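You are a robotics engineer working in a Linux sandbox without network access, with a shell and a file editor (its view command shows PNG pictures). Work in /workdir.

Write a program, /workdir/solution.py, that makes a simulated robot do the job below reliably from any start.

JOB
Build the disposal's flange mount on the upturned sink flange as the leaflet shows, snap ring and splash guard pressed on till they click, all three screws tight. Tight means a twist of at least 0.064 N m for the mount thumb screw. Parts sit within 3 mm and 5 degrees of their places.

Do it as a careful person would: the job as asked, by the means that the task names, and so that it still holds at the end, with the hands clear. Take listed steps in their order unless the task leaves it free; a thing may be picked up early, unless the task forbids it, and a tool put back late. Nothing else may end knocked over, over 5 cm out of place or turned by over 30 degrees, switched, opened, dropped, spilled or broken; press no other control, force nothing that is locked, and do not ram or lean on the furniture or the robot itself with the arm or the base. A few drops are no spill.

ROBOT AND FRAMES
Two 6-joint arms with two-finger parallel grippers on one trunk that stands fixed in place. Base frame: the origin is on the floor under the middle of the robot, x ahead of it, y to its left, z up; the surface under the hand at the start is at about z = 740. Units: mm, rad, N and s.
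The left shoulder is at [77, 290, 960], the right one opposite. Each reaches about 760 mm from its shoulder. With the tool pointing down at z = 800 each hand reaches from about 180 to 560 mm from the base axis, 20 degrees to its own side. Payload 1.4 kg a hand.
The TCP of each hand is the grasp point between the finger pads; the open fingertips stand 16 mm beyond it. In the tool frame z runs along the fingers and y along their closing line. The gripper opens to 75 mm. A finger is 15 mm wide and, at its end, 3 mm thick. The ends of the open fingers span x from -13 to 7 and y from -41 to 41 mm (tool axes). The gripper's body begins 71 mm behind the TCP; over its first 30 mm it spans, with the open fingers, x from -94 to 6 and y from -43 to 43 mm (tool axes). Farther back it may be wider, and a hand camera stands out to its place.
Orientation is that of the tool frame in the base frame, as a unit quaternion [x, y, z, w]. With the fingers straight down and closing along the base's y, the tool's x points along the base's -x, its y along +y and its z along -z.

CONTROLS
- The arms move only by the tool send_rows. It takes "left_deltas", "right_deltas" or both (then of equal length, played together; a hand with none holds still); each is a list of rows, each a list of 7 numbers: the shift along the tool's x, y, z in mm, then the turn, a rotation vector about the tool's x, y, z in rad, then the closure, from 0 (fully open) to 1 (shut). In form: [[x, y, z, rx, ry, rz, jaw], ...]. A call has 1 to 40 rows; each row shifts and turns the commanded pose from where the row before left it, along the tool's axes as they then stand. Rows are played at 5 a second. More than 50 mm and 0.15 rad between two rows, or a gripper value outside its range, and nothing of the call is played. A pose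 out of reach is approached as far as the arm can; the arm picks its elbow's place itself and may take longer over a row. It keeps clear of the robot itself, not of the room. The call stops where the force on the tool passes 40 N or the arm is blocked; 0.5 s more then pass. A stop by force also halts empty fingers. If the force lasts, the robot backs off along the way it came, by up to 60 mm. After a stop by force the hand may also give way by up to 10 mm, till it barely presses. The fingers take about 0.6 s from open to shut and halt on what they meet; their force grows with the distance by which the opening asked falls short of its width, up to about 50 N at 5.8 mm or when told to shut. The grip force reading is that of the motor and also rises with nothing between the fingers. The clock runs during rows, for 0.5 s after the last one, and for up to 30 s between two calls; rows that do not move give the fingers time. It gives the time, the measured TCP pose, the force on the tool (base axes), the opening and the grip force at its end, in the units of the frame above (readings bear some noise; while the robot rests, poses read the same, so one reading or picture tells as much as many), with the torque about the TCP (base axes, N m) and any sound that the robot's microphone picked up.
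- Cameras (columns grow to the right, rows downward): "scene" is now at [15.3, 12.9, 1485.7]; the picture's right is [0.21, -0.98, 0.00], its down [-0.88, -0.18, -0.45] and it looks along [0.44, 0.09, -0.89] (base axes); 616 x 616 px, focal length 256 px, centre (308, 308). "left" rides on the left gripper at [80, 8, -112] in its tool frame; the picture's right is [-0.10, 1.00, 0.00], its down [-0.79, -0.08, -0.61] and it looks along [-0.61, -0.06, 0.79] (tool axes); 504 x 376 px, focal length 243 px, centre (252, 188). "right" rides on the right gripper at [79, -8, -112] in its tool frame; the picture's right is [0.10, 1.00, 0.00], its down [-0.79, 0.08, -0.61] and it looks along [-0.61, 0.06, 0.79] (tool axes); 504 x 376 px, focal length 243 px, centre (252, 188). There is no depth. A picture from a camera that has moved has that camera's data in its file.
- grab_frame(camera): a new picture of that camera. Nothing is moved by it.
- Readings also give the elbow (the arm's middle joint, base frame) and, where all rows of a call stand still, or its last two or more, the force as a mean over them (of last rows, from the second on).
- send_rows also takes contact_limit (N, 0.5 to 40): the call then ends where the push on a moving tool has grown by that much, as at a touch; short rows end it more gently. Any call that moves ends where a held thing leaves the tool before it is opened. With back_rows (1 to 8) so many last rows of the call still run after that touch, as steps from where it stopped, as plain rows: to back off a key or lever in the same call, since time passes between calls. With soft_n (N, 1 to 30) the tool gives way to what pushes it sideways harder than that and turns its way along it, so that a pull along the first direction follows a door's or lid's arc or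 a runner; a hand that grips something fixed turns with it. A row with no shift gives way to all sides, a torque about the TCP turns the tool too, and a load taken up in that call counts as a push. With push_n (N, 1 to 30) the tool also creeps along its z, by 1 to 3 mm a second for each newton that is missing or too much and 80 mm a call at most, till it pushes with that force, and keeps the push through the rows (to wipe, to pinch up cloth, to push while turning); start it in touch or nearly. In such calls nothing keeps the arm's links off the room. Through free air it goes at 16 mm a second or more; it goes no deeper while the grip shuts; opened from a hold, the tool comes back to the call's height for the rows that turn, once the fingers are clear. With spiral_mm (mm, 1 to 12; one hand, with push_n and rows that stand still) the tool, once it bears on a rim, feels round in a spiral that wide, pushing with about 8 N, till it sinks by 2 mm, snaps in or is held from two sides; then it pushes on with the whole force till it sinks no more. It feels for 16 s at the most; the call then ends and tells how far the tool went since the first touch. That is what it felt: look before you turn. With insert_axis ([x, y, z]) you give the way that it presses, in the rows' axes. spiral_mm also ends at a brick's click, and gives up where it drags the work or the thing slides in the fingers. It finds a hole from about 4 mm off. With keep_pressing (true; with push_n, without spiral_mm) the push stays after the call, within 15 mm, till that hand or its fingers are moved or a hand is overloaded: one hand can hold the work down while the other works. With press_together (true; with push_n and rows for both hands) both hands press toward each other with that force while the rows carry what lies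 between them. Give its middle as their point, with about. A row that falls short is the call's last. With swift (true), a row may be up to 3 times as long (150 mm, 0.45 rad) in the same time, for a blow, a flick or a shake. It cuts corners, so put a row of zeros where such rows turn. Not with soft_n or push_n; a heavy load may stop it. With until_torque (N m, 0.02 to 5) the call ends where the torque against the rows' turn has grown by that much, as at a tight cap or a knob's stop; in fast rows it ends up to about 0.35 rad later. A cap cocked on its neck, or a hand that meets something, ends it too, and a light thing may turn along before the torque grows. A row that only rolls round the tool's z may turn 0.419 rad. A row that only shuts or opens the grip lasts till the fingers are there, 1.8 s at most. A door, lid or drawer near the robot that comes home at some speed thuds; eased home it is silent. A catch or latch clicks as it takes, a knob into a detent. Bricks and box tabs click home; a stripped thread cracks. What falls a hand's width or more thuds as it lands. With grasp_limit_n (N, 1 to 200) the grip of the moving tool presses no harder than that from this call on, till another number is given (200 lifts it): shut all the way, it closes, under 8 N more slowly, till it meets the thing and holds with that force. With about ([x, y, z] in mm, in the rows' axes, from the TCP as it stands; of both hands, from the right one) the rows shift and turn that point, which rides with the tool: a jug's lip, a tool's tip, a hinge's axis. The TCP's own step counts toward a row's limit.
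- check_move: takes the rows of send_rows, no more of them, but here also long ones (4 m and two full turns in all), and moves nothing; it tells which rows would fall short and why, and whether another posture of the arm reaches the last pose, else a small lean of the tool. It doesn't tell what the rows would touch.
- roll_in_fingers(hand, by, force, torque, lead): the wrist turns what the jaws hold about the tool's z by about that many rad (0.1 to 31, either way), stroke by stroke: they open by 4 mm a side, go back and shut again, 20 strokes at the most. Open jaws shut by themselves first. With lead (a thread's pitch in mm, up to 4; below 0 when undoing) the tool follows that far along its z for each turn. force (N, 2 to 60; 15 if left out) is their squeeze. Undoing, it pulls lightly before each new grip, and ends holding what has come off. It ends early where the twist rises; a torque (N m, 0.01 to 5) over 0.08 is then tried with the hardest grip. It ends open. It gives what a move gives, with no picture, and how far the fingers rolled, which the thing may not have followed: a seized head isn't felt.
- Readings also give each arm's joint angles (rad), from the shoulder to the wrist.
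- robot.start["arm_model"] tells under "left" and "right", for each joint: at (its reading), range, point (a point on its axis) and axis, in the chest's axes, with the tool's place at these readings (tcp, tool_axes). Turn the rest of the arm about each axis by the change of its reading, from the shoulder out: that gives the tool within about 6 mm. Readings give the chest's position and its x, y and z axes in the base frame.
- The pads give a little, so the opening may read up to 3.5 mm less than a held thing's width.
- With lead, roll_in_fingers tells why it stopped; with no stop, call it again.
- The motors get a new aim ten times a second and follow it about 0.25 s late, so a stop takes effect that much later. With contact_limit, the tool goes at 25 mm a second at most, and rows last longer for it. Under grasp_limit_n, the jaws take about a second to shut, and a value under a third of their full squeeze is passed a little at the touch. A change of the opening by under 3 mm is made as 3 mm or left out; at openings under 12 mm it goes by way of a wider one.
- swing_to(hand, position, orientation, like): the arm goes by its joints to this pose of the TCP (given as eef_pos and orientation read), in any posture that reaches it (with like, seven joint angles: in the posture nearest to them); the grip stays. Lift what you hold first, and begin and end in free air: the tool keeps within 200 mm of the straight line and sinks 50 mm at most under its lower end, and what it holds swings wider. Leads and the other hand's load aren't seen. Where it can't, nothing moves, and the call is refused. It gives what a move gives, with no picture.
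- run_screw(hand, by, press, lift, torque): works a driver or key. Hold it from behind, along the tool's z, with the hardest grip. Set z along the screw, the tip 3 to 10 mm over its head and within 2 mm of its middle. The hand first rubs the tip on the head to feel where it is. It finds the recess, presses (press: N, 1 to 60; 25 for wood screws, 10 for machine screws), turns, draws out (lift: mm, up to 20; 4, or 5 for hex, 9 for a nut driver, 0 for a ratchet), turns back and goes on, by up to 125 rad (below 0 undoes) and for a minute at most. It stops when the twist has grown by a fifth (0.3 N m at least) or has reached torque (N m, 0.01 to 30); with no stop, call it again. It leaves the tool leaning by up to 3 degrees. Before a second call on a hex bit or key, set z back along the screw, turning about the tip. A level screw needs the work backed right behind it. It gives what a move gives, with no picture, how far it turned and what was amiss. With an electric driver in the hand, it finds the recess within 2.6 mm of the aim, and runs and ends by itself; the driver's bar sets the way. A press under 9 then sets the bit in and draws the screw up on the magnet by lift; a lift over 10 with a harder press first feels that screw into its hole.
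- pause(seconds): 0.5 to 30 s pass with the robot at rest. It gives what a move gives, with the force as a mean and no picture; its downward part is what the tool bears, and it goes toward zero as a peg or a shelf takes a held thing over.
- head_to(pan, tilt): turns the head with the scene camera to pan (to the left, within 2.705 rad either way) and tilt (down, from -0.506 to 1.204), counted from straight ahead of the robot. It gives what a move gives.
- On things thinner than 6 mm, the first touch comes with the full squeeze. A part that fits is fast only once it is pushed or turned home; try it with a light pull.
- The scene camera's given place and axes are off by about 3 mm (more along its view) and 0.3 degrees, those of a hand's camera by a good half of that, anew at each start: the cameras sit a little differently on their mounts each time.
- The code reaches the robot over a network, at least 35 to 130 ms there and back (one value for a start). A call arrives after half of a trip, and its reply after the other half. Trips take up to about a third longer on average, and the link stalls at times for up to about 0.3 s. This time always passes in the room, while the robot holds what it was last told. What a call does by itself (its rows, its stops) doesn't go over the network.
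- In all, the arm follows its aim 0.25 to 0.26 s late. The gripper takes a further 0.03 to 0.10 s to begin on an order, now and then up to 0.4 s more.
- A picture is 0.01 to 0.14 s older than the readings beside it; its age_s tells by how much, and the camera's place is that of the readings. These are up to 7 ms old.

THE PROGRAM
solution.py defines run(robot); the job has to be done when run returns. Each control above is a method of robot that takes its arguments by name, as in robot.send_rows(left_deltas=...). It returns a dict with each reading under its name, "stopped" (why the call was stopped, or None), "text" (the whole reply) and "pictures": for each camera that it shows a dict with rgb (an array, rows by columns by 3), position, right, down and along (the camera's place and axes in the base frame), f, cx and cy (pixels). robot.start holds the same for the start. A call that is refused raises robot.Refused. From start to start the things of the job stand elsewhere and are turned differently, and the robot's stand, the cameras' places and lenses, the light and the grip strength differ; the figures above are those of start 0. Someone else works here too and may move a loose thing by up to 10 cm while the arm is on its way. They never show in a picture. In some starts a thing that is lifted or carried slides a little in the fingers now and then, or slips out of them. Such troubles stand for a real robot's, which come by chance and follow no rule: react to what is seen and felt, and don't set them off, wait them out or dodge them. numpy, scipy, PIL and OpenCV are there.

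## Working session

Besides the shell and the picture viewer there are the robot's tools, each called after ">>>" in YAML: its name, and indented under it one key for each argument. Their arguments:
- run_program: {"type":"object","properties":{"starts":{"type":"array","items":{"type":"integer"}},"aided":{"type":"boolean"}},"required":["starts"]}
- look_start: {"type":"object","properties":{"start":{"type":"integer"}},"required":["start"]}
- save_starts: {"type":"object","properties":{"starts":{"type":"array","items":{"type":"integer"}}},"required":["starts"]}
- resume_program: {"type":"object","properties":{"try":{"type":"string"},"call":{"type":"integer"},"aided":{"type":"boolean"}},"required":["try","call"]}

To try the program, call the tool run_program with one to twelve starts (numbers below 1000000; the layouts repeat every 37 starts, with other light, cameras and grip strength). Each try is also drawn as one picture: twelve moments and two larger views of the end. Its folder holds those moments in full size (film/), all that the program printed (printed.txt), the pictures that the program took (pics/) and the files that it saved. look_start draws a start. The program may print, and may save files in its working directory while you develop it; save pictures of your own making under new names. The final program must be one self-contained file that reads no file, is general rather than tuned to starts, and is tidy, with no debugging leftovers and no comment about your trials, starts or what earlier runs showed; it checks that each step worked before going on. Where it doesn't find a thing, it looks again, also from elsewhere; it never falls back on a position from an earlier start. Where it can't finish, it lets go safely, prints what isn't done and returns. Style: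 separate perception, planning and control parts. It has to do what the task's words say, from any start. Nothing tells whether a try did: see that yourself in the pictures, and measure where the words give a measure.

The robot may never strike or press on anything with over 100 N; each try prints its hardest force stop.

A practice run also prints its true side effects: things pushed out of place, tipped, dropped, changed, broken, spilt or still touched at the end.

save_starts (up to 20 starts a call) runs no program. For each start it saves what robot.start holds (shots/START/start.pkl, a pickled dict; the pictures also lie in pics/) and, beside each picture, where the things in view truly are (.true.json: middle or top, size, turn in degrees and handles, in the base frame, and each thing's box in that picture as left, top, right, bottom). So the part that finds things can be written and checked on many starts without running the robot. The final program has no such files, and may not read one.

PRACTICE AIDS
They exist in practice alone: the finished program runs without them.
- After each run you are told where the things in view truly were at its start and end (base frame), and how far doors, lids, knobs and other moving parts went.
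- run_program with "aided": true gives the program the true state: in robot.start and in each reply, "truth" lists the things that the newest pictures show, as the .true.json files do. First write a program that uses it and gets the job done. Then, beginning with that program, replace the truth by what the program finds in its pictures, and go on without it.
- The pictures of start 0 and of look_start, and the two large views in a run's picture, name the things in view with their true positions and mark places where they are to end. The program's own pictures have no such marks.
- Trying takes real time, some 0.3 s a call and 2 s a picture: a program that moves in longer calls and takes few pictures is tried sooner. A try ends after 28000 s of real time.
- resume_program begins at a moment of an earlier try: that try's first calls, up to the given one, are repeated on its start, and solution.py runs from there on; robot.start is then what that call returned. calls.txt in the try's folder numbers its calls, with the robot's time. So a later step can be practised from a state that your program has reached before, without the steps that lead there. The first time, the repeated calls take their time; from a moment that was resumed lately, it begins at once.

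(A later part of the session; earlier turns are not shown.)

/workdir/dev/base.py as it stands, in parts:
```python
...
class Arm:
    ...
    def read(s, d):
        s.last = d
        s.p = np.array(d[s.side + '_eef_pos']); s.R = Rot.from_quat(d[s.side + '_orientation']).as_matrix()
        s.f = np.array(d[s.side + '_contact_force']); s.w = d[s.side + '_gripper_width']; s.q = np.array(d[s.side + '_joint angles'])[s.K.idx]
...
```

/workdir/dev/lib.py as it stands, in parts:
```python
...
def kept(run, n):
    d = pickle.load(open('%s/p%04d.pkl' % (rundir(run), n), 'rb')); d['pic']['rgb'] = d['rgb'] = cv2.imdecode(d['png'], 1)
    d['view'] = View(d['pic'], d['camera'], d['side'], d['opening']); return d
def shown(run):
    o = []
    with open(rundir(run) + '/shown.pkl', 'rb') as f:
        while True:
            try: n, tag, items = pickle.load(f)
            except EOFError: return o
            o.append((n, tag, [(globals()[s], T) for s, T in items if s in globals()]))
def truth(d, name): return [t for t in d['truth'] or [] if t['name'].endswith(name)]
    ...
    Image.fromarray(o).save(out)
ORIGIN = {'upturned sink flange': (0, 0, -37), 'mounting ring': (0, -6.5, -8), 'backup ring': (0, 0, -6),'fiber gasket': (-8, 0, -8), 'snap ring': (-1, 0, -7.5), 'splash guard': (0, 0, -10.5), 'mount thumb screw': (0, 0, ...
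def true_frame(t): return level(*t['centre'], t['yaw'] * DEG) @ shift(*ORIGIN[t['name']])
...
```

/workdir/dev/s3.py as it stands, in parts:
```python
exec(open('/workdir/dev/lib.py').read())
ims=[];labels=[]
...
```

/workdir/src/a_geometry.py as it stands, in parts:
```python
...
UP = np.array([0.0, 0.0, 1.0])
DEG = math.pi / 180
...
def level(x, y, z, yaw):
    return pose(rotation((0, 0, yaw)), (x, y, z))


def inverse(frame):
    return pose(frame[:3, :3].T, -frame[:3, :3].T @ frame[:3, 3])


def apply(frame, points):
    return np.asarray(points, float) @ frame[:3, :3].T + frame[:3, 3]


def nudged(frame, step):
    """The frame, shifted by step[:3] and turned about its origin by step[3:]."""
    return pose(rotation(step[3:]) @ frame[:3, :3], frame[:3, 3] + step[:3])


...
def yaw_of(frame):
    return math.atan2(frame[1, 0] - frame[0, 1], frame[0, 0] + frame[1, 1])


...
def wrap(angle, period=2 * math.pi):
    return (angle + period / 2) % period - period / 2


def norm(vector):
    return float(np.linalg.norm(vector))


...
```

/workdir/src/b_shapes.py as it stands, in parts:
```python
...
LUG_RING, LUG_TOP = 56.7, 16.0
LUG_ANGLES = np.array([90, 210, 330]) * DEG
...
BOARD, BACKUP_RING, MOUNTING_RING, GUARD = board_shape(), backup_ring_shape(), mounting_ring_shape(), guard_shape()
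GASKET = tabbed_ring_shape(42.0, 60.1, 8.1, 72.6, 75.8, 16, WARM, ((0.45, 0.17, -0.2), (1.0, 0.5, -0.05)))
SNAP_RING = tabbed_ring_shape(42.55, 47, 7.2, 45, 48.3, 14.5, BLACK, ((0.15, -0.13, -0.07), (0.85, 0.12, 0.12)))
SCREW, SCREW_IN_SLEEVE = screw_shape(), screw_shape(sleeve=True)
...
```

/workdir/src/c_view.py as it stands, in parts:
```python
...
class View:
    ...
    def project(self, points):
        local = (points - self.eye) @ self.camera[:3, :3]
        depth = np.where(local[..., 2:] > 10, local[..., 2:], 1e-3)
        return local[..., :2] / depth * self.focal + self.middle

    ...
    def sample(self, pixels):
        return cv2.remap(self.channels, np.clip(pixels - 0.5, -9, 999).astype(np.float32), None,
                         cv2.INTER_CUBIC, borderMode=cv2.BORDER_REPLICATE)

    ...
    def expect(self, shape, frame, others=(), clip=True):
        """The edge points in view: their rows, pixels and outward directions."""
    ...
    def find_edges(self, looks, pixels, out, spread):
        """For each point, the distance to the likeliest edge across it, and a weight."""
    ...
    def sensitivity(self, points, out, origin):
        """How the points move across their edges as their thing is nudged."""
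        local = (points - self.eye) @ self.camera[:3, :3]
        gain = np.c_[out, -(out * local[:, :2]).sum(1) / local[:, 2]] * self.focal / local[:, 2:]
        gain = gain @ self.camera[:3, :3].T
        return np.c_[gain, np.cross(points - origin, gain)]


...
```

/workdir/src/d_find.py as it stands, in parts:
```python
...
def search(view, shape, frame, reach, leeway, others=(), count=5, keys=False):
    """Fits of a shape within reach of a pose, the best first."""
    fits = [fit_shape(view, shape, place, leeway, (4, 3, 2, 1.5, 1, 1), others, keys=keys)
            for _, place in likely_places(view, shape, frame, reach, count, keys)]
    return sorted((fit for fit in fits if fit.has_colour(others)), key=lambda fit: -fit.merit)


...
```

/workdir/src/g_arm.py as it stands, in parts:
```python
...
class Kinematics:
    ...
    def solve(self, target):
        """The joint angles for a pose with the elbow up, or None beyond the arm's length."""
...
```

View /workdir/m.png

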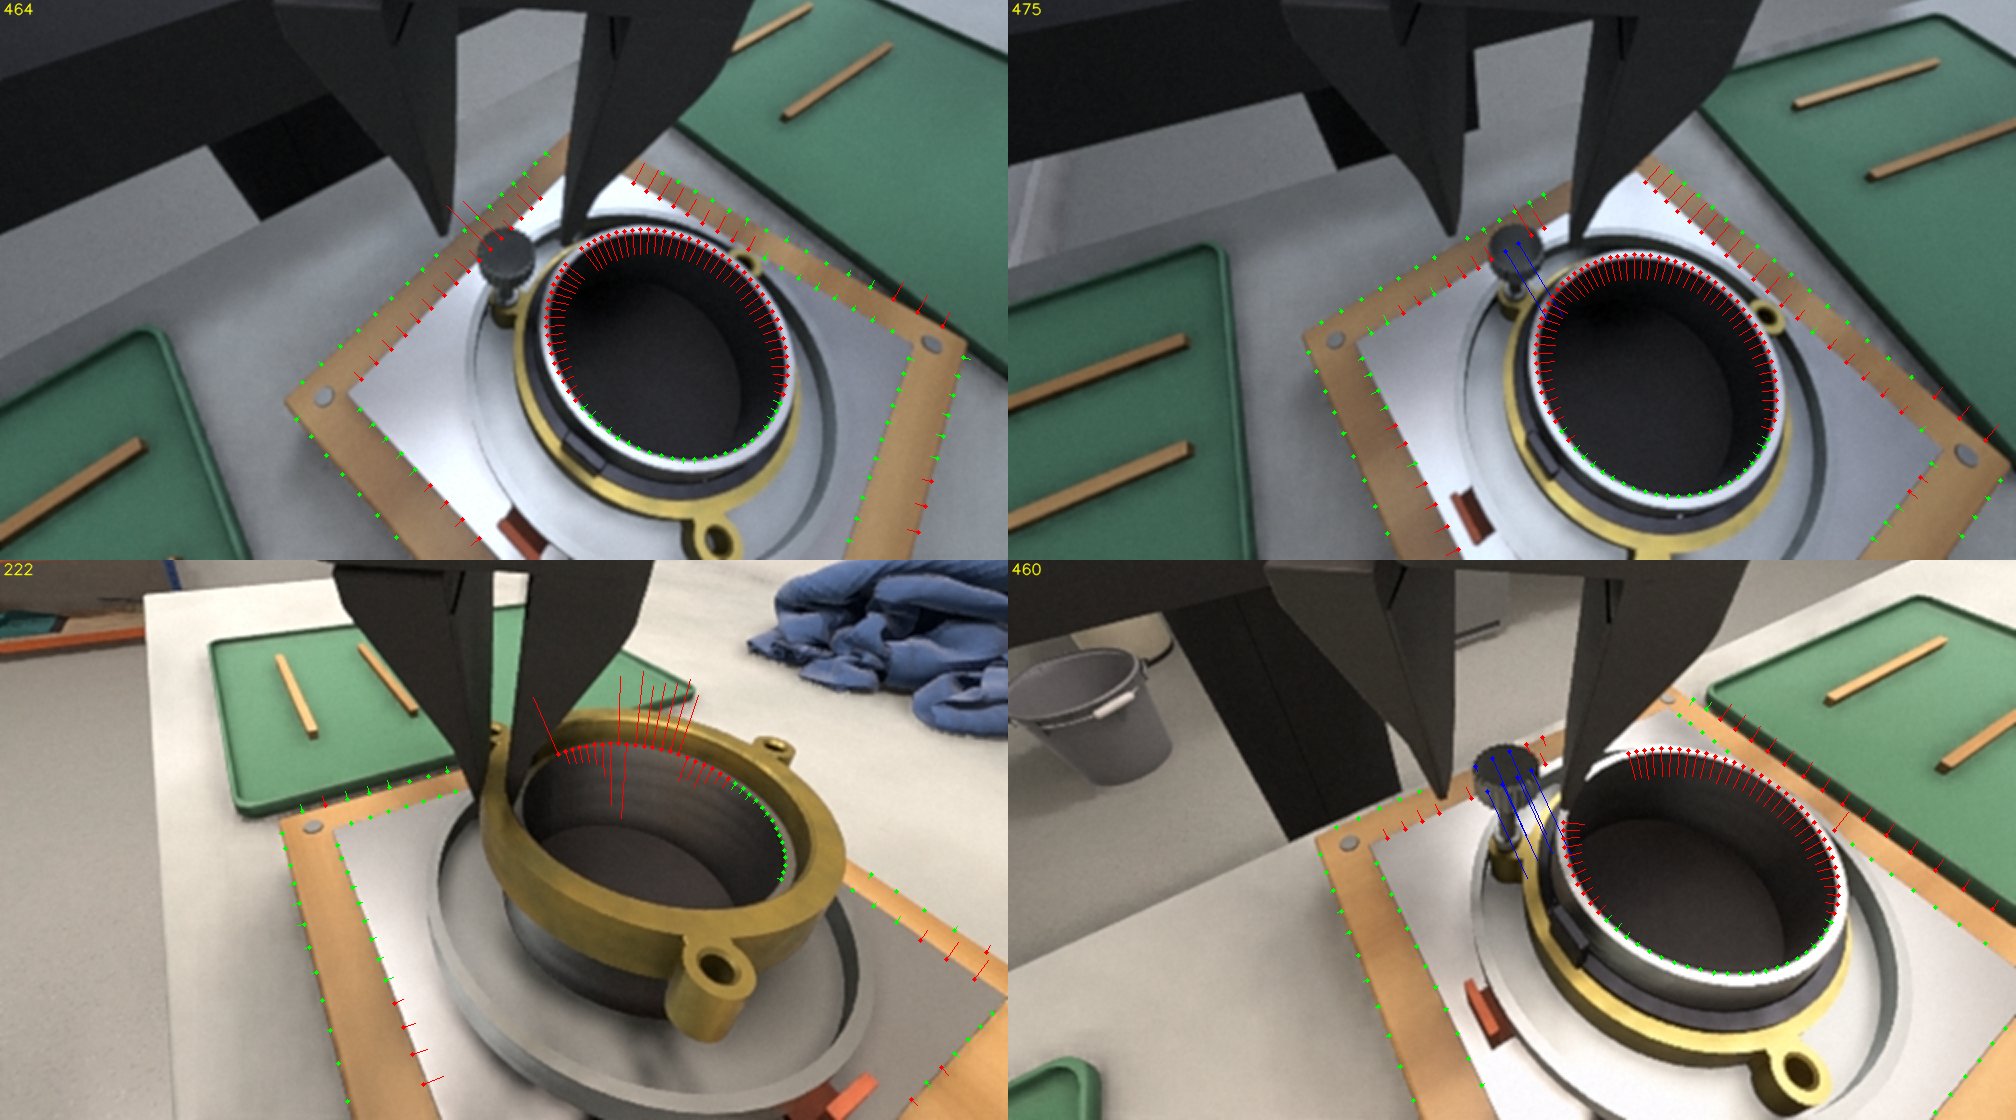

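```bash
cd /workdir; cat > dev/s4.py <<'E'
"""shape calibration: per edge group offsets along the normal and z"""
exec(open('/workdir/dev/lib.py').read())
import random, collections
shape=globals()[sys.argv[1]]; tags=sys.argv[2].split(','); N=int(sys.argv[3]); random.seed(1)
data=[]
for run in sorted(glob.glob('/workdir/runs/%s_start*'%(sys.argv[4] if len(sys.argv)>4 else '040'))):
    S=shown(run); c=[(n,T) for n,t,i in S if t in tags for s,T in i if s is shape]
    for n,T in random.sample(c,min(N,len(c))):
        d=kept(run,n); others=[(s,F) for m,t,i in S if m==n for s,F in i if s is not shape]
        B=[F for m,t,i in S if m<=n for s,F in i if s is BOARD][-1]
        for t in d['truth'] or []:
            b=truth(d,'flange')
            if b and t['name'] in ORIGIN and norm(np.subtract(t['centre'],b[0]['centre'])[:2])<70:
                s={'fiber gasket':GASKET,'backup ring':BACKUP_RING,'mounting ring':MOUNTING_RING,'snap ring':SNAP_RING,'splash guard':GUARD,'mount thumb screw':SCREW}.get(t['name'])
                if s and s is not shape: others.append((s,level(*B[:3,3],yaw_of(B)+wrap(b[0]['yaw']*DEG-yaw_of(B),math.pi/2))@inverse(true_frame(b[0]))@true_frame(t)))
        data.append([d['view'],T,others,(run[-7:],d['side'])])
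def label(rows,eye):
    facing=((eye-rows[:,:3])*rows[:,6:9]).sum(1)>0; out=[]
    for r,f in zip(rows,facing):
        if abs(r[5])>.5: out.append(('post',int(r[2]>17)+int(r[2]>42) if shape is SCREW else 0,int(r[13]))); continue
        c=np.zeros(2)
        if shape is MOUNTING_RING and r[13]: c=min(LUG_RING*np.c_[np.cos(LUG_ANGLES),np.sin(LUG_ANGLES)],key=lambda c:norm(c-r[:2]))
        out.append((round(float((r[:2]-c)@r[6:8]),1),round(float(r[2]),1),tuple(r[9:12].tolist()),'front' if f else 'back'))
    return out
off=collections.defaultdict(lambda:np.zeros(2)); foc=collections.defaultdict(float)
for it,spread in enumerate((2.5,2,1.5,1.2,1,1)):
    idx={}; blocks=[]; sup=[]
    for D in data:
        v,T,others,cam=D; rows,px,out=v.expect(shape,T,others); L=label(rows,apply(inverse(T),v.eye))
        if len(rows)<30: continue
        o=np.array([off[l] for l in L]); loc=rows[:,:3]+o[:,:1]*rows[:,6:9]+o[:,1:]*UP
        P=lambda T:(v.project(apply(T,loc))-v.middle)*(1+foc[cam])+v.middle
        px=P(T); dist,st=v.find_edges(rows[:,9:12],px,out,spread); w=st/(1+(dist/max(.35,.35*spread))**2)
        J=v.sensitivity(apply(T,loc),out,T[:3,3]); sup.append(((st>.3)*np.exp(-.5*(dist/.7)**2)).mean())
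        cols=[(idx.setdefault((l,0),len(idx)),idx.setdefault((l,1),len(idx))) for l in L]
        blocks.append((D,J,w,dist,np.array(cols),(J[:,:3]*(rows[:,6:9]@T[:3,:3].T)).sum(1),J[:,:3]@T[:3,2],idx.setdefault((cam,'f'),len(idx)),((px-v.middle)*out).sum(1),L))
    n=len(idx); H=np.zeros((n,n)); g=np.zeros(n); keep=[]; cnt=collections.Counter(); good=collections.Counter()
    for D,J,w,dist,cols,jn,jz,fi,jf,L in blocks:
        A=np.zeros((len(w),n)); r=np.arange(len(w)); A[r,cols[:,0]]=jn; A[r,cols[:,1]]=jz; A[:,fi]=jf
        K=np.linalg.inv(J.T@(J*w[:,None])+np.diag(0.25/np.array([3,3,3,.03,.03,.03])**2)); C=J.T@(A*w[:,None]); b=J.T@(w*dist)
        H+=A.T@(A*w[:,None])-C.T@K@C; g+=A.T@(w*dist)-C.T@K@b; keep.append((D,K,C,b))
        for l,ww,dd in zip(L,w,dist): cnt[l]+=1; good[l]+=ww
    for (l,k),i in idx.items():
        p=(1e9 if os.environ.get('NOF') else 1e5) if k=='f' else 1e6 if l[0]==100 and l[1]==30 else 20; H[i,i]+=p; g[i]-=p*(foc[l] if k=='f' else off[l][k])
    x=np.linalg.solve(H,g)
    for (l,k),i in idx.items():
        if k=='f': foc[l]+=x[i]
        else: off[l][k]+=x[i]
    for D,K,C,b in keep: D[1]=nudged(D[1],K@(b-C@x))
    print(it,'support %.3f'%np.mean(sup),'low',np.sort(sup)[:5])
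for l in sorted(cnt,key=str): print(l,cnt[l],'good %.2f'%(good[l]/cnt[l]),off[l])
print({k:round(v*100,2) for k,v in foc.items()})
E
NOF=1 python3 dev/s4.py BOARD track,board 50 > /tmp/a.txt & python3 dev/s4.py BOARD track,board 50; wait; cat /tmp/a.txt
```

```text
0 support 0.813 low [0.59 0.59 0.59 0.6  0.61]
1 support 0.913 low [0.7  0.71 0.71 0.71 0.75]
2 support 0.919 low [0.72 0.74 0.75 0.75 0.76]
3 support 0.920 low [0.73 0.75 0.77 0.77 0.77]
4 support 0.921 low [0.72 0.75 0.77 0.77 0.77]
5 support 0.920 low [0.72 0.75 0.76 0.77 0.78]
(-39.0, 74.0, (1.0, 0.0, 0.0), 'back') 7709 good 0.84 [ 0.28 -0.7 ]
(-39.0, 74.0, (1.0, 0.0, 0.0), 'front') 14482 good 0.84 [ 0.27 -0.86]
(100.0, 0.0, (0.0, 1.0, 0.0), 'front') 1105 good 0.49 [-0.12 -0.43]
(100.0, 30.0, (0.0, 1.0, 0.0), 'back') 15820 good 0.75 [0. 0.]
(82.0, 30.0, (0.0, -1.0, 0.0), 'front') 4723 good 0.73 [-0.17  1.23]
(82.0, 32.0, (0.0, -1.0, 0.0), 'back') 13117 good 0.65 [0.1  0.41]
{('_start0', 'left'): np.float64(0.05), ('_start0', 'right'): np.float64(0.03), ('_start1', 'right'): np.float64(-0.16), ('_start1', 'left'): np.float64(-0.61), ('start13', 'right'): np.float64(-0.32), ('start13', 'left'): np.float64(-0.32), ('start18', 'right'): np.float64(-0.6), ('start18', 'left'): np.float64(-0.22), ('start24', 'right'): np.float64(-0.31), ('start24', 'left'): np.float64(-0.39), ('start31', 'left'): np.float64(-0.45), ('start31', 'right'): np.float64(-0.46), ('_start5', 'right'): np.float64(-0.25), ('_start5', 'left'): np.float64(-0.99), ('_start7', 'right'): np.float64(0.28), ('_start7', 'left'): np.float64(-0.54)}
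0 support 0.813 low [0.59 0.59 0.59 0.6  0.61]
1 support 0.910 low [0.7  0.7  0.71 0.71 0.74]
2 support 0.916 low [0.72 0.74 0.75 0.75 0.76]
3 support 0.917 low [0.72 0.75 0.75 0.76 0.77]
4 support 0.918 low [0.72 0.75 0.75 0.76 0.77]
5 support 0.918 low [0.72 0.75 0.75 0.77 0.77]
(-39.0, 74.0, (1.0, 0.0, 0.0), 'back') 7734 good 0.83 [ 0.24 -0.68]
(-39.0, 74.0, (1.0, 0.0, 0.0), 'front') 14473 good 0.83 [ 0.24 -0.87]
(100.0, 0.0, (0.0, 1.0, 0.0), 'front') 1120 good 0.49 [-0.13 -0.48]
(100.0, 30.0, (0.0, 1.0, 0.0), 'back') 15826 good 0.75 [0. 0.]
(82.0, 30.0, (0.0, -1.0, 0.0), 'front') 4754 good 0.72 [-0.16  1.18]
(82.0, 32.0, (0.0, -1.0, 0.0), 'back') 13092 good 0.65 [0.1  0.42]
{('_start0', 'left'): np.float64(0.0), ('_start0', 'right'): np.float64(0.0), ('_start1', 'right'): np.float64(-0.0), ('_start1', 'left'): np.float64(-0.0), ('start13', 'right'): np.float64(-0.0), ('start13', 'left'): np.float64(-0.0), ('start18', 'right'): np.float64(-0.0), ('start18', 'left'): np.float64(-0.0), ('start24', 'right'): np.float64(-0.0), ('start24', 'left'): np.float64(-0.0), ('start31', 'left'): np.float64(-0.0), ('start31', 'right'): np.float64(-0.0), ('_start5', 'right'): np.float64(-0.0), ('_start5', 'left'): np.float64(-0.0), ('_start7', 'right'): np.float64(0.0), ('_start7', 'left'): np.float64(-0.0)}
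```

```bash
cd /workdir; export NOF=1; python3 dev/s4.py MOUNTING_RING lugs,held,refit 60 | grep -v _start > /tmp/a.txt & python3 dev/s4.py SCREW held 60 | grep -v _start; wait; cat /tmp/a.txt
```

```text
0 support 0.716 low [0.42 0.47 0.5  0.52 0.52]
1 support 0.767 low [0.51 0.54 0.57 0.58 0.58]
2 support 0.782 low [0.54 0.56 0.57 0.59 0.6 ]
3 support 0.789 low [0.57 0.59 0.59 0.59 0.6 ]
4 support 0.793 low [0.56 0.57 0.57 0.6  0.6 ]
5 support 0.794 low [0.54 0.58 0.59 0.6  0.6 ]
('post', 0, 0) 1706 good 0.58 [0.14 0.  ]
('post', 1, 0) 2040 good 0.58 [0.06 0.  ]
(2.5, 0.0, (0.0, 0.0, 0.0), 'front') 990 good 0.66 [ 0.2  -0.05]
(5.0, 17.0, (0.0, 0.0, 0.0), 'back') 861 good 0.44 [-0.01 -0.05]
(5.0, 17.0, (0.0, 0.0, 0.0), 'front') 1256 good 0.45 [0.1 0.1]
(9.7, 42.0, (0.0, 0.0, 0.0), 'front') 1077 good 0.59 [-0.17 -0.44]
(9.7, 50.5, (0.0, 0.0, 0.0), 'back') 804 good 0.76 [-0.28  0.05]
(9.7, 50.5, (0.0, 0.0, 0.0), 'front') 722 good 0.59 [-0.14  0.39]
0 support 0.660 low [0.18 0.3  0.33 0.34 0.35]
1 support 0.726 low [0.19 0.23 0.29 0.3  0.31]
2 support 0.743 low [0.23 0.31 0.32 0.35 0.36]
3 support 0.748 low [0.24 0.28 0.34 0.37 0.38]
4 support 0.749 low [0.26 0.32 0.34 0.38 0.4 ]
5 support 0.749 low [0.27 0.32 0.33 0.34 0.38]
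('post', 0, 1) 2644 good 0.34 [-0.36 -0.  ]
(-3.2, 14.1, (1.0, 0.0, 0.0), 'back') 2464 good 0.58 [-0.24  1.05]
(-3.2, 14.1, (1.0, 0.0, 0.0), 'front') 2454 good 0.59 [-0.07  0.08]
(-42.5, 0.9, (0.0, 1.0, 0.0), 'front') 1860 good 0.53 [-0.14  0.1 ]
(-42.5, 15.1, (0.0, 1.0, 0.0), 'back') 1609 good 0.49 [-0.07  0.32]
(-42.5, 15.1, (1.0, 0.0, 0.0), 'front') 2058 good 0.73 [ 0.06 -0.64]
(50.6, 0.9, (0.0, 1.0, 0.0), 'front') 7983 good 0.64 [-0.61 -1.07]
(50.6, 15.1, (0.0, 1.0, 0.0), 'back') 9029 good 0.55 [-0.23  0.11]
(50.6, 15.1, (1.0, 0.0, 0.0), 'front') 10100 good 0.66 [-0.19  0.43]
(7.0, 0.9, (0.0, 1.0, 0.0), 'front') 2025 good 0.56 [-0.42 -0.65]
(7.0, 15.1, (0.0, 1.0, 0.0), 'back') 3547 good 0.42 [-0.03  0.04]
(7.0, 15.1, (1.0, 0.0, 0.0), 'front') 3990 good 0.51 [-0.15  0.26]
```

```bash
cd /workdir; export NOF=1; (for s in GASKET BACKUP_RING; do echo $s; python3 dev/s4.py $s held,refit,mounted,find 30 | grep -v "_start\|^[1-4] sup"; done > /tmp/a.txt) & for s in SNAP_RING GUARD SCREW_IN_SLEEVE; do echo $s; python3 dev/s4.py $s held,refit,mounted 30 | grep -v "_start\|^[1-4] sup"; done; wait; cat /tmp/a.txt
```

```text
SNAP_RING
0 support 0.767 low [0.47 0.49 0.57 0.59 0.59]
5 support 0.792 low [0.48 0.5  0.53 0.57 0.6 ]
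('post', 0, 1) 566 good 0.14 [-0.06  0.  ]
(-42.5, 0.0, (-0.8, 0.0, -0.6), 'front') 3532 good 0.67 [-0.11  0.13]
(-42.5, 2.8, (-0.8, 0.0, -0.6), 'back') 2692 good 0.57 [0.05 0.1 ]
(-42.6, 0.0, (-0.8, 0.0, -0.6), 'front') 461 good 0.69 [-0.15  0.09]
(-42.6, 2.8, (-0.8, 0.0, -0.6), 'back') 352 good 0.61 [0.04 0.05]
(-45.0, 14.5, (-0.8, 0.0, -0.6), 'back') 156 good 0.23 [0.35 0.05]
(47.0, 0.0, (-0.8, 0.0, -0.6), 'front') 3485 good 0.57 [-0.3  -0.41]
(47.0, 2.8, (-0.8, 0.0, -0.6), 'back') 4950 good 0.74 [-0.29  0.2 ]
(48.3, 14.5, (-0.8, 0.0, -0.6), 'back') 150 good 0.56 [-0.25 -0.21]
GUARD
0 support 0.789 low [0.68 0.71 0.72 0.72 0.72]
5 support 0.799 low [0.69 0.71 0.72 0.73 0.73]
(-33.0, 21.0, (1.0, 0.0, 0.0), 'front') 1481 good 0.88 [0.09 0.19]
(-33.0, 3.5, (-1.0, 0.0, 0.0), 'front') 1483 good 0.63 [-0.06 -0.06]
(-5.4, 0.0, (0.0, 0.0, 0.0), 'front') 299 good 0.57 [0.17 0.32]
(-5.4, 3.5, (0.0, 0.0, 0.0), 'back') 292 good 0.46 [ 0.01 -0.45]
(38.2, 21.0, (-0.8, 0.0, -0.6), 'back') 1696 good 0.63 [ 0.05 -0.14]
(38.2, 21.0, (1.0, 0.0, 0.0), 'front') 1354 good 0.81 [-0.07  0.14]
(42.5, 11.2, (-0.8, 0.0, -0.6), 'back') 766 good 0.69 [0.   0.01]
(42.5, 8.0, (-0.8, 0.0, -0.6), 'front') 1303 good 0.44 [-0.02 -0.01]
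SCREW_IN_SLEEVE
0 support 0.818 low [0.71 0.71 0.72 0.73 0.73]
5 support 0.869 low [0.78 0.78 0.79 0.8  0.8 ]
('post', 0, 0) 1806 good 0.65 [-0.01  0.  ]
(5.0, 17.0, (0.0, 0.0, 0.0), 'back') 288 good 0.73 [0.04 0.17]
(5.0, 17.0, (0.0, 0.0, 0.0), 'front') 446 good 0.66 [0.01 0.27]
(7.3, -3.0, (-0.8, 0.0, -0.6), 'front') 506 good 0.87 [ 0.03 -0.32]
(7.3, 15.0, (-0.8, 0.0, -0.6), 'back') 387 good 0.69 [0.   0.09]
(9.7, 42.0, (0.0, 0.0, 0.0), 'front') 701 good 0.54 [ 0.09 -0.33]
(9.7, 50.5, (0.0, 0.0, 0.0), 'back') 814 good 0.70 [-0.08 -0.15]
(9.7, 50.5, (0.0, 0.0, 0.0), 'front') 699 good 0.69 [0.1  0.29]
GASKET
0 support 0.723 low [0.55 0.56 0.57 0.57 0.57]
5 support 0.772 low [0.57 0.6  0.6  0.62 0.63]
('post', 0, 1) 527 good 0.05 [0.14 0.  ]
(-42.0, 0.0, (0.0, 1.0, 0.0), 'front') 4573 good 0.43 [-0.23  0.51]
(-42.0, 2.8, (0.0, 1.0, 0.0), 'back') 3030 good 0.52 [-0.42 -0.21]
(-72.6, 16.0, (0.0, 1.0, 0.0), 'back') 80 good 0.46 [0.25 0.02]
(60.1, 0.0, (0.0, 1.0, 0.0), 'front') 4361 good 0.67 [-0.07  0.05]
(60.1, 2.8, (0.0, 1.0, 0.0), 'back') 7407 good 0.64 [-0.08 -0.29]
(75.8, 16.0, (0.0, 1.0, 0.0), 'back') 209 good 0.33 [0.01 0.03]
(8.1, 0.0, (0.0, 1.0, 0.0), 'front') 565 good 0.62 [-0.11  0.21]
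(8.1, 2.8, (0.0, 1.0, 0.0), 'back') 397 good 0.39 [-0.14 -0.32]
BACKUP_RING
0 support 0.818 low [0.68 0.69 0.71 0.72 0.73]
5 support 0.902 low [0.68 0.73 0.74 0.77 0.77]
(-42.9, 0.3, (0.0, 0.0, 0.0), 'front') 4284 good 0.66 [-0.24  0.79]
(-42.9, 2.5, (0.0, 0.0, 0.0), 'back') 3184 good 0.73 [-0.26 -0.08]
(-64.8, 12.5, (0.0, 0.0, 0.0), 'front') 6682 good 0.78 [ 0.06 -0.2 ]
(-64.8, 2.5, (0.0, 0.0, 0.0), 'front') 6811 good 0.78 [-0.06 -0.04]
(68.5, 12.5, (0.0, 0.0, 0.0), 'back') 7070 good 0.71 [-0.11 -0.13]
(68.5, 12.5, (0.0, 0.0, 0.0), 'front') 4104 good 0.85 [-0.11 -0.34]
```

```bash
cd /workdir; awk '$1>=42 && $1<=112' runs/040_start1/out.txt | grep -v "settle" | cut -c1-180 | head -50; awk '$1>=666 && $1<=790' runs/040_start1/out.txt | cut -c1-200 | head -100
```

```text
  42       found mounting ring sup 0.88 merit 0.86 [613.6 -190.8 742.2 | yaw -0.0 tilt -0.1,-0.0] TRUE (613 -181 744 y-85 t0)
  42       found snap ring sup 0.59 merit 0.51 [833.5 -135.8 751.3 | yaw -0.0 tilt 0.1,3.9] 
  42       found thumb screw sup 0.94 merit 0.94 [513.7 -314.0 749.6 | yaw -0.0 tilt -0.6,0.5] TRUE (465 -308 748 y-85 t0) (515 -304 748 y-85 t0)
  42       found thumb screw sup 0.91 merit 0.91 [465.6 -318.4 746.5 | yaw 0.0 tilt 0.0,0.3] TRUE (465 -308 748 y-85 t0) (515 -304 748 y-85 t0)
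  42       found thumb screw sup 0.56 merit 0.56 [760.7 -34.9 748.9 | yaw -0.0 tilt -0.2,0.3] TRUE (465 -308 748 y-85 t0) (515 -304 748 y-85 t0)
  42       found splash guard sup 0.88 merit 0.88 [580.7 -307.4 742.0 | yaw -0.0 tilt 0.5,0.2] TRUE (579 -297 744 y-85 t0)
  42    span 381.8480778370077
  42 CHECKPOINT find the front of the board t=86
  42 label [ 0.17  0.   -0.05 -0.11]
  42 board [490.3 78.9 740.0 | yaw -18.1 tilt 0.0,0.0]
  42 CHECKPOINT put on the fiber gasket t=86
  42    pull [-28.19  10.26  -0.  ]
  47       board sup 0.89 merit 0.86 [490.6 79.3 740.7 | yaw -18.7 tilt -0.2,-0.0] TRUE (487 87 740 y-18 t0)
  49    neck 4.5
  59    pulled [-24.81   8.69   0.43]
  63       board sup 0.90 merit 0.88 [470.8 88.5 740.7 | yaw -17.4 tilt -0.1,0.0] TRUE (466 96 740 y-17 t0)
  67       found fiber gasket sup 0.85 merit 0.85 [430.9 433.4 752.7 | yaw 0.0 tilt 0.4,0.9] TRUE (425 441 752 y65 t1)
  67       profile 64 peak 0.65 rival 0.00
  67    plan left 10.7 [74.3 0.4 21.2 | yaw -90.0 tilt -0.0,9.9] turned False
  71       refit fiber gasket sup 0.81 first 0.81 share 1.00 [431.6 434.9 752.4 | yaw 64.3 tilt 0.0,0.4] TRUE (425 441 752 y65 t1)
  73       refit fiber gasket sup 0.75 first 0.75 share 0.92 [431.5 434.8 752.2 | yaw 64.6 tilt 0.2,0.2] TRUE (425 441 752 y65 t1)
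  80       refit fiber gasket sup 0.69 first 0.69 share 0.86 [431.4 435.5 751.4 | yaw 63.9 tilt 0.2,0.7] TRUE (425 441 752 y65 t1)
  80    before grip miss [-0.4  -1.96 -0.39]
  81    gripped 2.0
  84       held fiber gasket open 2.0 sup 0.68 slid [ 0.58 -1.46 -0.24 -1.15  0.07 -1.15] 
  84    goal 59.99999999999999 10.6
  88       held fiber gasket open 2.0 sup 0.66 slid [ 0.36 -1.62  0.17 -1.14 -0.32 -0.72] TRUE (-1 -2 103 y59 t0)
  88       board sup 0.86 merit 0.70 [469.9 87.8 739.7 | yaw -17.8 tilt 0.1,0.3] TRUE (466 96 740 y-17 t0)
  97       held fiber gasket open 2.0 sup 0.63 slid [ 0.57 -1.44  0.34 -1.15  0.49 -0.89] TRUE (1 -0 76 y59 t1)
  97       track sup 0.83 share 0.46 key 0.98 [470.0 87.3 740.0 | yaw -18.0 tilt -0.0,0.3] TRUE (466 96 740 y-17 t0)
  97    over [1.6 -0.1 78.1 | yaw 0.2 tilt 0.3,-0.9] f [ 1.8 -1.2 -0.1]
 104       held fiber gasket open 2.0 sup 0.62 slid [ 0.58 -1.33  0.32 -1.01  0.49 -0.63] TRUE (1 -1 77 y59 t1)
 104       track sup 0.81 share 0.45 key 0.92 [469.6 87.4 739.4 | yaw -18.0 tilt 0.0,0.3] TRUE (466 96 740 y-17 t0)
 104    over [0.4 -0.5 78.5 | yaw -0.3 tilt 0.1,-0.0] f [0.6 0.2 0.6]
 106       held fiber gasket open 2.0 sup 0.87 slid [ 0.65 -1.79  1.15 -0.31  0.13 -0.15] TRUE (-1 -1 60 y59 t1)
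 106       track sup 0.84 share 0.61 key 0.99 [469.8 87.7 739.7 | yaw -18.1 tilt 0.1,0.2] TRUE (466 96 740 y-17 t0)
 106    over [-0.2 0.9 60.7 | yaw -0.4 tilt 0.6,0.4] f [-3.7  1.7 -0.3]
 108       held fiber gasket open 2.0 sup 0.90 slid [ 0.41 -2.03  0.96 -0.83  0.67 -0.26] TRUE (1 -0 35 y60 t0)
 108       track sup 0.87 share 0.58 key 0.99 [469.7 87.5 739.8 | yaw -18.2 tilt -0.0,0.1] TRUE (466 96 740 y-17 t0)
 108    over [0.4 0.1 36.1 | yaw 0.4 tilt -0.2,-0.5] f [-0.5 -0.2  0.5]
 112       board sup 0.87 merit 0.86 [469.9 87.5 740.0 | yaw -17.6 tilt 0.1,0.3] TRUE (466 96 740 y-17 t0)
 112       mounted fiber gasket sup 0.85 share 0.44 [0.1 0.2 34.4 | yaw 60.0 tilt 0.4,-0.9] TRUE (0 -0 34 y60 t0)
 112 CHECKPOINT put on the backup ring t=178
 112    pull [0. 0. 0.]
 666       track sup 0.86 share 0.72 key 0.98 [470.6 87.3 740.4 | yaw -17.0 tilt -0.3,-0.1] TRUE (467 96 740 y-17 t0)
 666       lugs sup 0.83 key 0.67 first 0.67 n 1 [-1.0 -0.4 40.0 | yaw 116.2 tilt 0.0,0.0] TRUE (-1 -0 40 y-3 t0)
 666       mounted thumb screw sup 0.75 share 0.79 [46.5 -32.4 41.4 | yaw -33.8 tilt -0.3,-0.4] TRUE (-52 -26 42 y41 t0) (46 -31 42 y50 t0)
 666 CHECKPOINT put in screw 3 t=1065
 666    pull [0. 0. 0.]
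 671       found thumb screw sup 0.87 merit 0.87 [513.3 -315.4 749.1 | yaw 0.0 tilt -0.9,0.4] TRUE (410 86 782 y24 t0) (502 53 782 y33 t0) (515 -304 748 y-85 t0)
 671    plan right 2.9199042272320597 [-1.1 4.2 56.0 | yaw -75.0 tilt -8.5,31.7] turned False
 675       refit thumb screw sup 0.89 first 0.89 share 1.00 [515.3 -312.9 747.9 | yaw 0.0 tilt -0.1,1.2] TRUE (410 86 782 y24 t0) (502 53 782 y33 t0) (515 -304 748 y-85 t0)
 677       refit thumb screw sup 0.88 first 0.88 share 1.00 [515.3 -312.8 748.0 | yaw 0.0 tilt -0.2,1.9] TRUE (410 86 782 y24 t0) (502 53 782 y33 t0) (515 -304 748 y-85 t0)
 679       settle 0 miss [ 2.15 -2.4  -0.27] f [ 0.  -0.2  1.6] sag [ 4.67 -6.61 11.05 -4.96  0.03 -0.82]
 681       settle 1 miss [ 1.36 -0.42  1.12] f [-0.4 -0.8  0.5] sag [  5.96  -8.64  16.   -10.04   2.     0.95]
 683       settle 2 miss [ 0.26 -1.61 -0.17] f [ 0.5 -0.8  0.8] sag [  7.22  -9.25  16.   -10.39   2.11   1.83]
 684       refit thumb screw sup 0.86 first 0.86 share 1.00 [515.6 -312.7 747.3 | yaw 0.0 tilt -0.4,2.2] TRUE (410 86 782 y24 t0) (502 53 782 y33 t0) (515 -304 748 y-85 t0)
 684    before grip miss [-1.8  -0.48  0.72]
 686       settle 0 miss [0.53 0.15 0.33] f [0.3 0.2 0.2] sag [ 7.32 -8.06 14.97 -7.72  2.82  2.73]
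 687       refit thumb screw sup 0.85 first 0.85 share 1.00 [515.9 -312.8 747.4 | yaw 0.0 tilt -0.4,2.3] TRUE (410 86 782 y24 t0) (502 53 782 y33 t0) (515 -304 748 y-85 t0)
 687    before grip miss [-0.07  0.43 -0.18]
 688    gripped 18.2
 691       held thumb screw open 18.2 sup 0.87 slid [-0.38  0.61 -0.82 -0.5  -0.34  0.  ] TRUE (-52 -26 42 y41 t0) (46 -31 42 y50 t0)
 691    goal 59.99999999999999 0.5267604418792822
 695       held thumb screw open 18.2 sup 0.85 slid [-0.63  0.8   0.14 -0.66 -0.94  0.  ] TRUE (-52 -26 42 y41 t0) (46 -31 42 y50 t0) (11 61 84 y59 t2)
 695       board sup 0.89 merit 0.63 [470.1 87.9 741.2 | yaw -17.3 tilt 0.2,-0.7] TRUE (467 96 740 y-17 t0)
 695       lugs sup 0.16 key 0.16 first 0.07 n 17 [1.0 -0.4 40.0 | yaw 172.3 tilt -0.0,0.0] TRUE (-1 -0 40 y-3 t0)
 695    goal 59.99999999999999 0.7850548003985365
 698       held thumb screw open 18.2 sup 0.88 slid [-1.06  0.84  0.41 -0.76 -1.49  0.  ] TRUE (-52 -26 42 y41 t0) (46 -31 42 y50 t0) (-8 11 162 y59 t4)
 698       board sup 0.92 merit 0.67 [469.2 86.5 740.6 | yaw -17.2 tilt 0.2,-0.6] TRUE (467 96 740 y-17 t0)
 698       lugs sup 0.58 key 0.29 first 0.29 n 17 [-0.7 0.1 40.0 | yaw 117.2 tilt 0.0,0.0] TRUE (-1 -0 40 y-3 t0)
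 698    goal 59.99999999999999 0.936471618499525
 700       held thumb screw open 18.2 sup 0.86 slid [-1.08  0.83  0.49 -0.83 -1.58  0.  ] TRUE (-52 -26 42 y41 t0) (46 -31 42 y50 t0) (-22 -30 244 y59 t3)
 700       board sup 0.94 merit 0.62 [468.5 86.1 739.7 | yaw -17.2 tilt 0.3,-0.6] TRUE (467 96 740 y-17 t0)
 700       lugs sup 0.60 key 0.60 first 0.60 n 1 [-0.1 0.3 40.0 | yaw 117.3 tilt 0.0,0.0] TRUE (-1 -0 40 y-3 t0)
 700    goal 59.99999999999999 1.086901185942942
 703       held thumb screw open 18.2 sup 0.87 slid [-1.23  0.83  0.6  -0.66 -1.81  0.  ] TRUE (-52 -26 42 y41 t0) (46 -31 42 y50 t0) (4 51 82 y60 t4)
 703       board sup 0.85 merit 0.66 [472.4 89.5 742.4 | yaw -17.2 tilt 0.1,-0.7] TRUE (467 96 740 y-17 t0)
 703       lugs sup 0.24 key 0.15 first 0.00 n 17 [-0.8 0.7 40.0 | yaw 165.9 tilt -0.0,-0.0] TRUE (-1 -0 40 y-3 t0)
 703    goal 0.0 inf
 710       held thumb screw open 18.2 sup 0.83 slid [-1.1   0.94  0.34 -0.92 -1.53  0.  ] TRUE (-53 -21 42 y35 t0) (44 -36 42 y44 t0)
 712       settle 0 miss [ 3.66 -1.61 -0.04] f [-0.7 -0.3  0.9] sag [  4.28 -10.78  16.    -9.19   1.86  -2.38]
 714       settle 1 miss [ 0.68 -0.51  1.06] f [ 0.  -0.4  2. ] sag [  5.02 -10.9   16.   -10.93   2.28  -1.89]
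 718 TROUBLE the thumb screw cannot be put on as it is held carry
 724       board sup 0.90 merit 0.90 [472.6 87.9 739.9 | yaw -17.5 tilt -0.1,-0.0] TRUE (467 96 740 y-17 t0)
 724    pull [0. 0. 0.]
 728       found thumb screw sup 0.86 merit 0.86 [513.5 -314.8 749.6 | yaw 0.0 tilt -0.6,0.4] TRUE (410 91 782 y18 t0) (499 49 782 y27 t0) (515 -304 748 y-88 t0)
 728    plan right 3.247396433771144 [-1.1 4.2 56.0 | yaw -75.0 tilt -8.5,31.7] turned False
 732       refit thumb screw sup 0.85 first 0.85 share 1.00 [515.2 -313.1 748.1 | yaw 0.0 tilt 0.5,1.4] TRUE (410 91 782 y18 t0) (499 49 782 y27 t0) (515 -304 748 y-88 t0)
 734       refit thumb screw sup 0.82 first 0.82 share 1.00 [515.4 -312.7 747.8 | yaw 0.0 tilt 0.6,2.1] TRUE (410 91 782 y18 t0) (499 49 782 y27 t0) (515 -304 748 y-88 t0)
 736       settle 0 miss [ 4.06 -1.42  0.95] f [ 0.2 -1.1 -0.2] sag [  5.2   -9.53  16.   -11.27   5.01   2.13]
 738       settle 1 miss [ 2.22 -0.05  0.46] f [0.  0.1 0.3] sag [  4.89 -11.93  16.   -12.84   3.12   0.57]
 740       settle 2 miss [ 2.   -0.45 -0.26] f [-0.5 -0.8  0.8] sag [  4.89 -12.91  16.   -10.7    1.63   0.65]
 741       refit thumb screw sup 0.81 first 0.81 share 1.00 [515.7 -312.5 747.6 | yaw 0.0 tilt 0.4,2.6] TRUE (410 91 782 y18 t0) (499 49 782 y27 t0) (515 -304 748 y-88 t0)
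 741    before grip miss [-1.25  1.56  0.95]
 742    gripped 18.2
 745       held thumb screw open 18.2 sup 0.81 slid [-0.07  1.52 -0.71 -0.27  0.    0.  ] TRUE (-53 -21 42 y35 t0) (44 -36 42 y44 t0)
 745    goal 0.0 inf
 752       held thumb screw open 18.2 sup 0.83 slid [-1.4   1.69  0.46 -0.41 -2.02  0.  ] TRUE (-53 -21 42 y35 t0) (44 -36 42 y44 t0)
 754       settle 0 miss [ 3.13 -1.16  0.06] f [-0.5  0.2  0.2] sag [  2.82 -12.03  16.   -13.32   0.41  -1.47]
 756       settle 1 miss [ 2.1  -0.76  0.29] f [-2.2  0.3  0. ] sag [  3.66 -12.06  16.    -9.88  -0.05  -1.85]
 758       settle 2 miss [ 3.09 -0.56  1.4 ] f [ 0.9 -0.1  0. ] sag [  4.43 -13.09  16.    -9.89   0.13  -1.12]
 762 TROUBLE the thumb screw cannot be put on as it is held carry
 766       board sup 0.90 merit 0.90 [472.5 88.4 739.6 | yaw -17.5 tilt -0.0,-0.1] TRUE (467 96 740 y-17 t0)
 766    pull [0. 0. 0.]
 774       found thumb screw sup 0.58 merit 0.58 [792.4 -151.6 744.9 | yaw -0.0 tilt -0.5,0.3] TRUE (410 91 782 y18 t0) (499 49 782 y27 t0) (567 -290 746 y-60 t180)
 776       found thumb screw sup 0.59 merit 0.59 [801.4 -132.6 742.7 | yaw 0.0 tilt -0.3,-0.2] TRUE (410 91 782 y18 t0) (499 49 782 y27 t0) (567 -290 746 y-60 t180)
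 776    plan right inf False turned False
 776    plan left inf False turned False
 776 TROUBLE the thumb screw lies where it cannot be taken put_on
 781       board sup 0.90 merit 0.90 [472.2 88.2 739.7 | yaw -17.4 tilt 0.0,-0.0] TRUE (467 96 740 y-17 t0)
 781    pull [0. 0. 0.]
 784       found thumb screw sup 0.62 merit 0.62 [801.5 2.4 749.6 | yaw 0.0 tilt 0.2,0.1] TRUE (410 91 782 y18 t0) (499 49 782 y27 t0) (567 -290 746 y-60 t180)
 784       found thumb screw sup 0.56 merit 0.56 [784.0 -20.2 745.8 | yaw -0.0 tilt 0.0,0.2] TRUE (410 91 782 y18 t0) (499 49 782 y27 t0) (567 -290 746 y-60 t180)
 785    [t=1233 send_rows {}] ["right hand out of reach, approached as far as the arm can: row 1 (row 1: the arm can't take that pose from this posture; short by 6.0 mm and 0.052 rad)"]
 788       found thumb screw sup 0.56 merit 0.56 [752.0 -32.4 749.1 | yaw 0.0 tilt 0.7,0.3] TRUE (410 91 782 y18 t0) (499 49 782 y27 t0) (567 -290 746 y-60 t180)
 790       found thumb screw sup 0.64 merit 0.64 [735.3 -44.0 746.4 | yaw -0.0 tilt 0.3,-0.8] TRUE (410 91 782 y18 t0) (499 49 782 y27 t0) (567 -290 746 y-60 t180)
 790       found thumb screw sup 0.60 merit 0.60 [768.1 -29.5 749.4 | yaw -0.0 tilt -0.2,0.0] TRUE (410 91 782 y18 t0) (499 49 782 y27 t0) (567 -290 746 y-60 t180)
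 790    plan right inf False turned False
 790    plan left inf False turned False
 790 TROUBLE the thumb screw lies where it cannot be taken put_on
```

```bash
cd /workdir; cat > dev/s5.py <<'E'
"""jumps of the held pose"""
import re,sys,glob,numpy as np
np.set_printoptions(precision=1,suppress=True)
for f in sorted(glob.glob('runs/%s_start*/out.txt'%sys.argv[1])):
    last=None; picks=0
    for l in open(f):
        if 'gripped' in l: last=np.zeros(6); op=float(l.split()[-1]); picks+=1; lastline=''
        m=re.search(r'held (.*) open (\S+) sup (\S+) slid \[(.*?)\]',l)
        if m and last is not None:
            v=np.array(m[4].split(),float)
            if (np.abs(v-last)[:3].max()>3 or np.abs(v-last)[3:].max()>4.5 or abs(float(m[2])-op)>.6 or float(m[3])<.5): print(f.split('/')[1],l.split()[0],m[1],'sup',m[3],'open',op,m[2],last,v)
            last=v; op=float(m[2])
    print(f,picks,'picks')
E
python3 dev/s5.py 040 | head -70; grep -h "^ *[0-9]* *\[t=" runs/040_start*/out.txt | grep -v "torque grew\|heard: snap" | cut -c1-250 | head
```

```text
040_start0 144 mounting ring sup 0.69 open 6.5 6.5 [0. 0. 0. 0. 0. 0.] [-3.7 -0.1  3.  -0.4 -0.8  2.8]
040_start0 704 splash guard sup 0.89 open 4.2 4.2 [0. 0. 0. 0. 0. 0.] [-4.7 -1.2 -1.4 -1.7 -0.2  0.6]
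runs/040_start0/out.txt 8 picks
040_start1 132 backup ring sup 0.91 open 2.0 2.0 [0. 0. 0. 0. 0. 0.] [-7.7 -0.5 -0.6  0.4 -0.3  0.5]
runs/040_start1/out.txt 9 picks
040_start13 152 backup ring sup 0.76 open 1.2 1.2 [0. 0. 0. 0. 0. 0.] [-3.7 -2.6  3.   1.3 -0.6  0.6]
040_start13 200 mounting ring sup 0.64 open 6.0 6.0 [0. 0. 0. 0. 0. 0.] [-4.  -0.1  1.6 -0.8 -0.6 -4.2]
runs/040_start13/out.txt 8 picks
040_start18 140 backup ring sup 0.89 open 2.4 2.4 [0. 0. 0. 0. 0. 0.] [-6.2 -0.  -1.8  0.1  0.  -0.2]
040_start18 216 snap ring sup 0.46 open 2.8 2.8 [-0.1  0.9 -0.1 -0.7 -0.8  0.1] [-0.6  1.  -1.   0.9  0.7 -0.5]
040_start18 439 thumb screw sup 0.45 open 18.4 18.4 [ 0.2  0.3 -0.  -0.5  0.3  0. ] [-0.5  0.1 -0.6 -0.1 -0.6 -0. ]
040_start18 914 splash guard sup 0.88 open 4.8 4.6 [0. 0. 0. 0. 0. 0.] [-6.   0.6  0.7 -2.3 -1.8  0.7]
runs/040_start18/out.txt 9 picks
040_start24 117 backup ring sup 0.89 open 3.4 3.1 [0. 0. 0. 0. 0. 0.] [-3.3 -0.  -0.7 -0.1  0.3 -0.6]
040_start24 833 splash guard sup 0.86 open 3.1 3.1 [0. 0. 0. 0. 0. 0.] [-3.8  4.4  1.8 -0.8  0.1 -0.4]
runs/040_start24/out.txt 8 picks
040_start31 135 backup ring sup 0.90 open 2.6 2.6 [0. 0. 0. 0. 0. 0.] [-6.2  1.  -0.  -0.1 -0.2  0.1]
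040_start31 219 snap ring sup 0.80 open 3.6 3.6 [0. 0. 0. 0. 0. 0.] [-3.  -1.2  0.8 -2.5 -0.1  3.1]
040_start31 522 thumb screw sup 0.75 open 18.5 18.2 [ 1.8 -0.6 -0.2  0.7  2.2 -0. ] [-2.2 -0.9 -0.   0.4 -2.7 -0. ]
runs/040_start31/out.txt 9 picks
040_start5 136 backup ring sup 0.90 open 1.7 1.7 [0. 0. 0. 0. 0. 0.] [-7.8  0.  -0.7  1.  -0.3  0.5]
040_start5 194 mounting ring sup 0.69 open 6.4 6.4 [0. 0. 0. 0. 0. 0.] [-4.2 -0.5  0.2  0.2 -0.3 -4.5]
runs/040_start5/out.txt 9 picks
040_start7 140 backup ring sup 0.89 open 3.0 3.0 [0. 0. 0. 0. 0. 0.] [-3.4  0.1 -1.  -0.1 -0.2 -0.6]
040_start7 180 mounting ring sup 0.57 open 7.7 7.7 [0. 0. 0. 0. 0. 0.] [-4.3  0.5  0.8  0.3 -0.4 -4.3]
040_start7 228 snap ring sup 0.71 open 2.8 2.8 [0. 0. 0. 0. 0. 0.] [ 4.3 -0.8  0.9 -0.4 -4.4  0.6]
runs/040_start7/out.txt 7 picks
 785    [t=1233 send_rows {}] ["right hand out of reach, approached as far as the arm can: row 1 (row 1: the arm can't take that pose from this posture; short by 6.0 mm and 0.052 rad)"]
```

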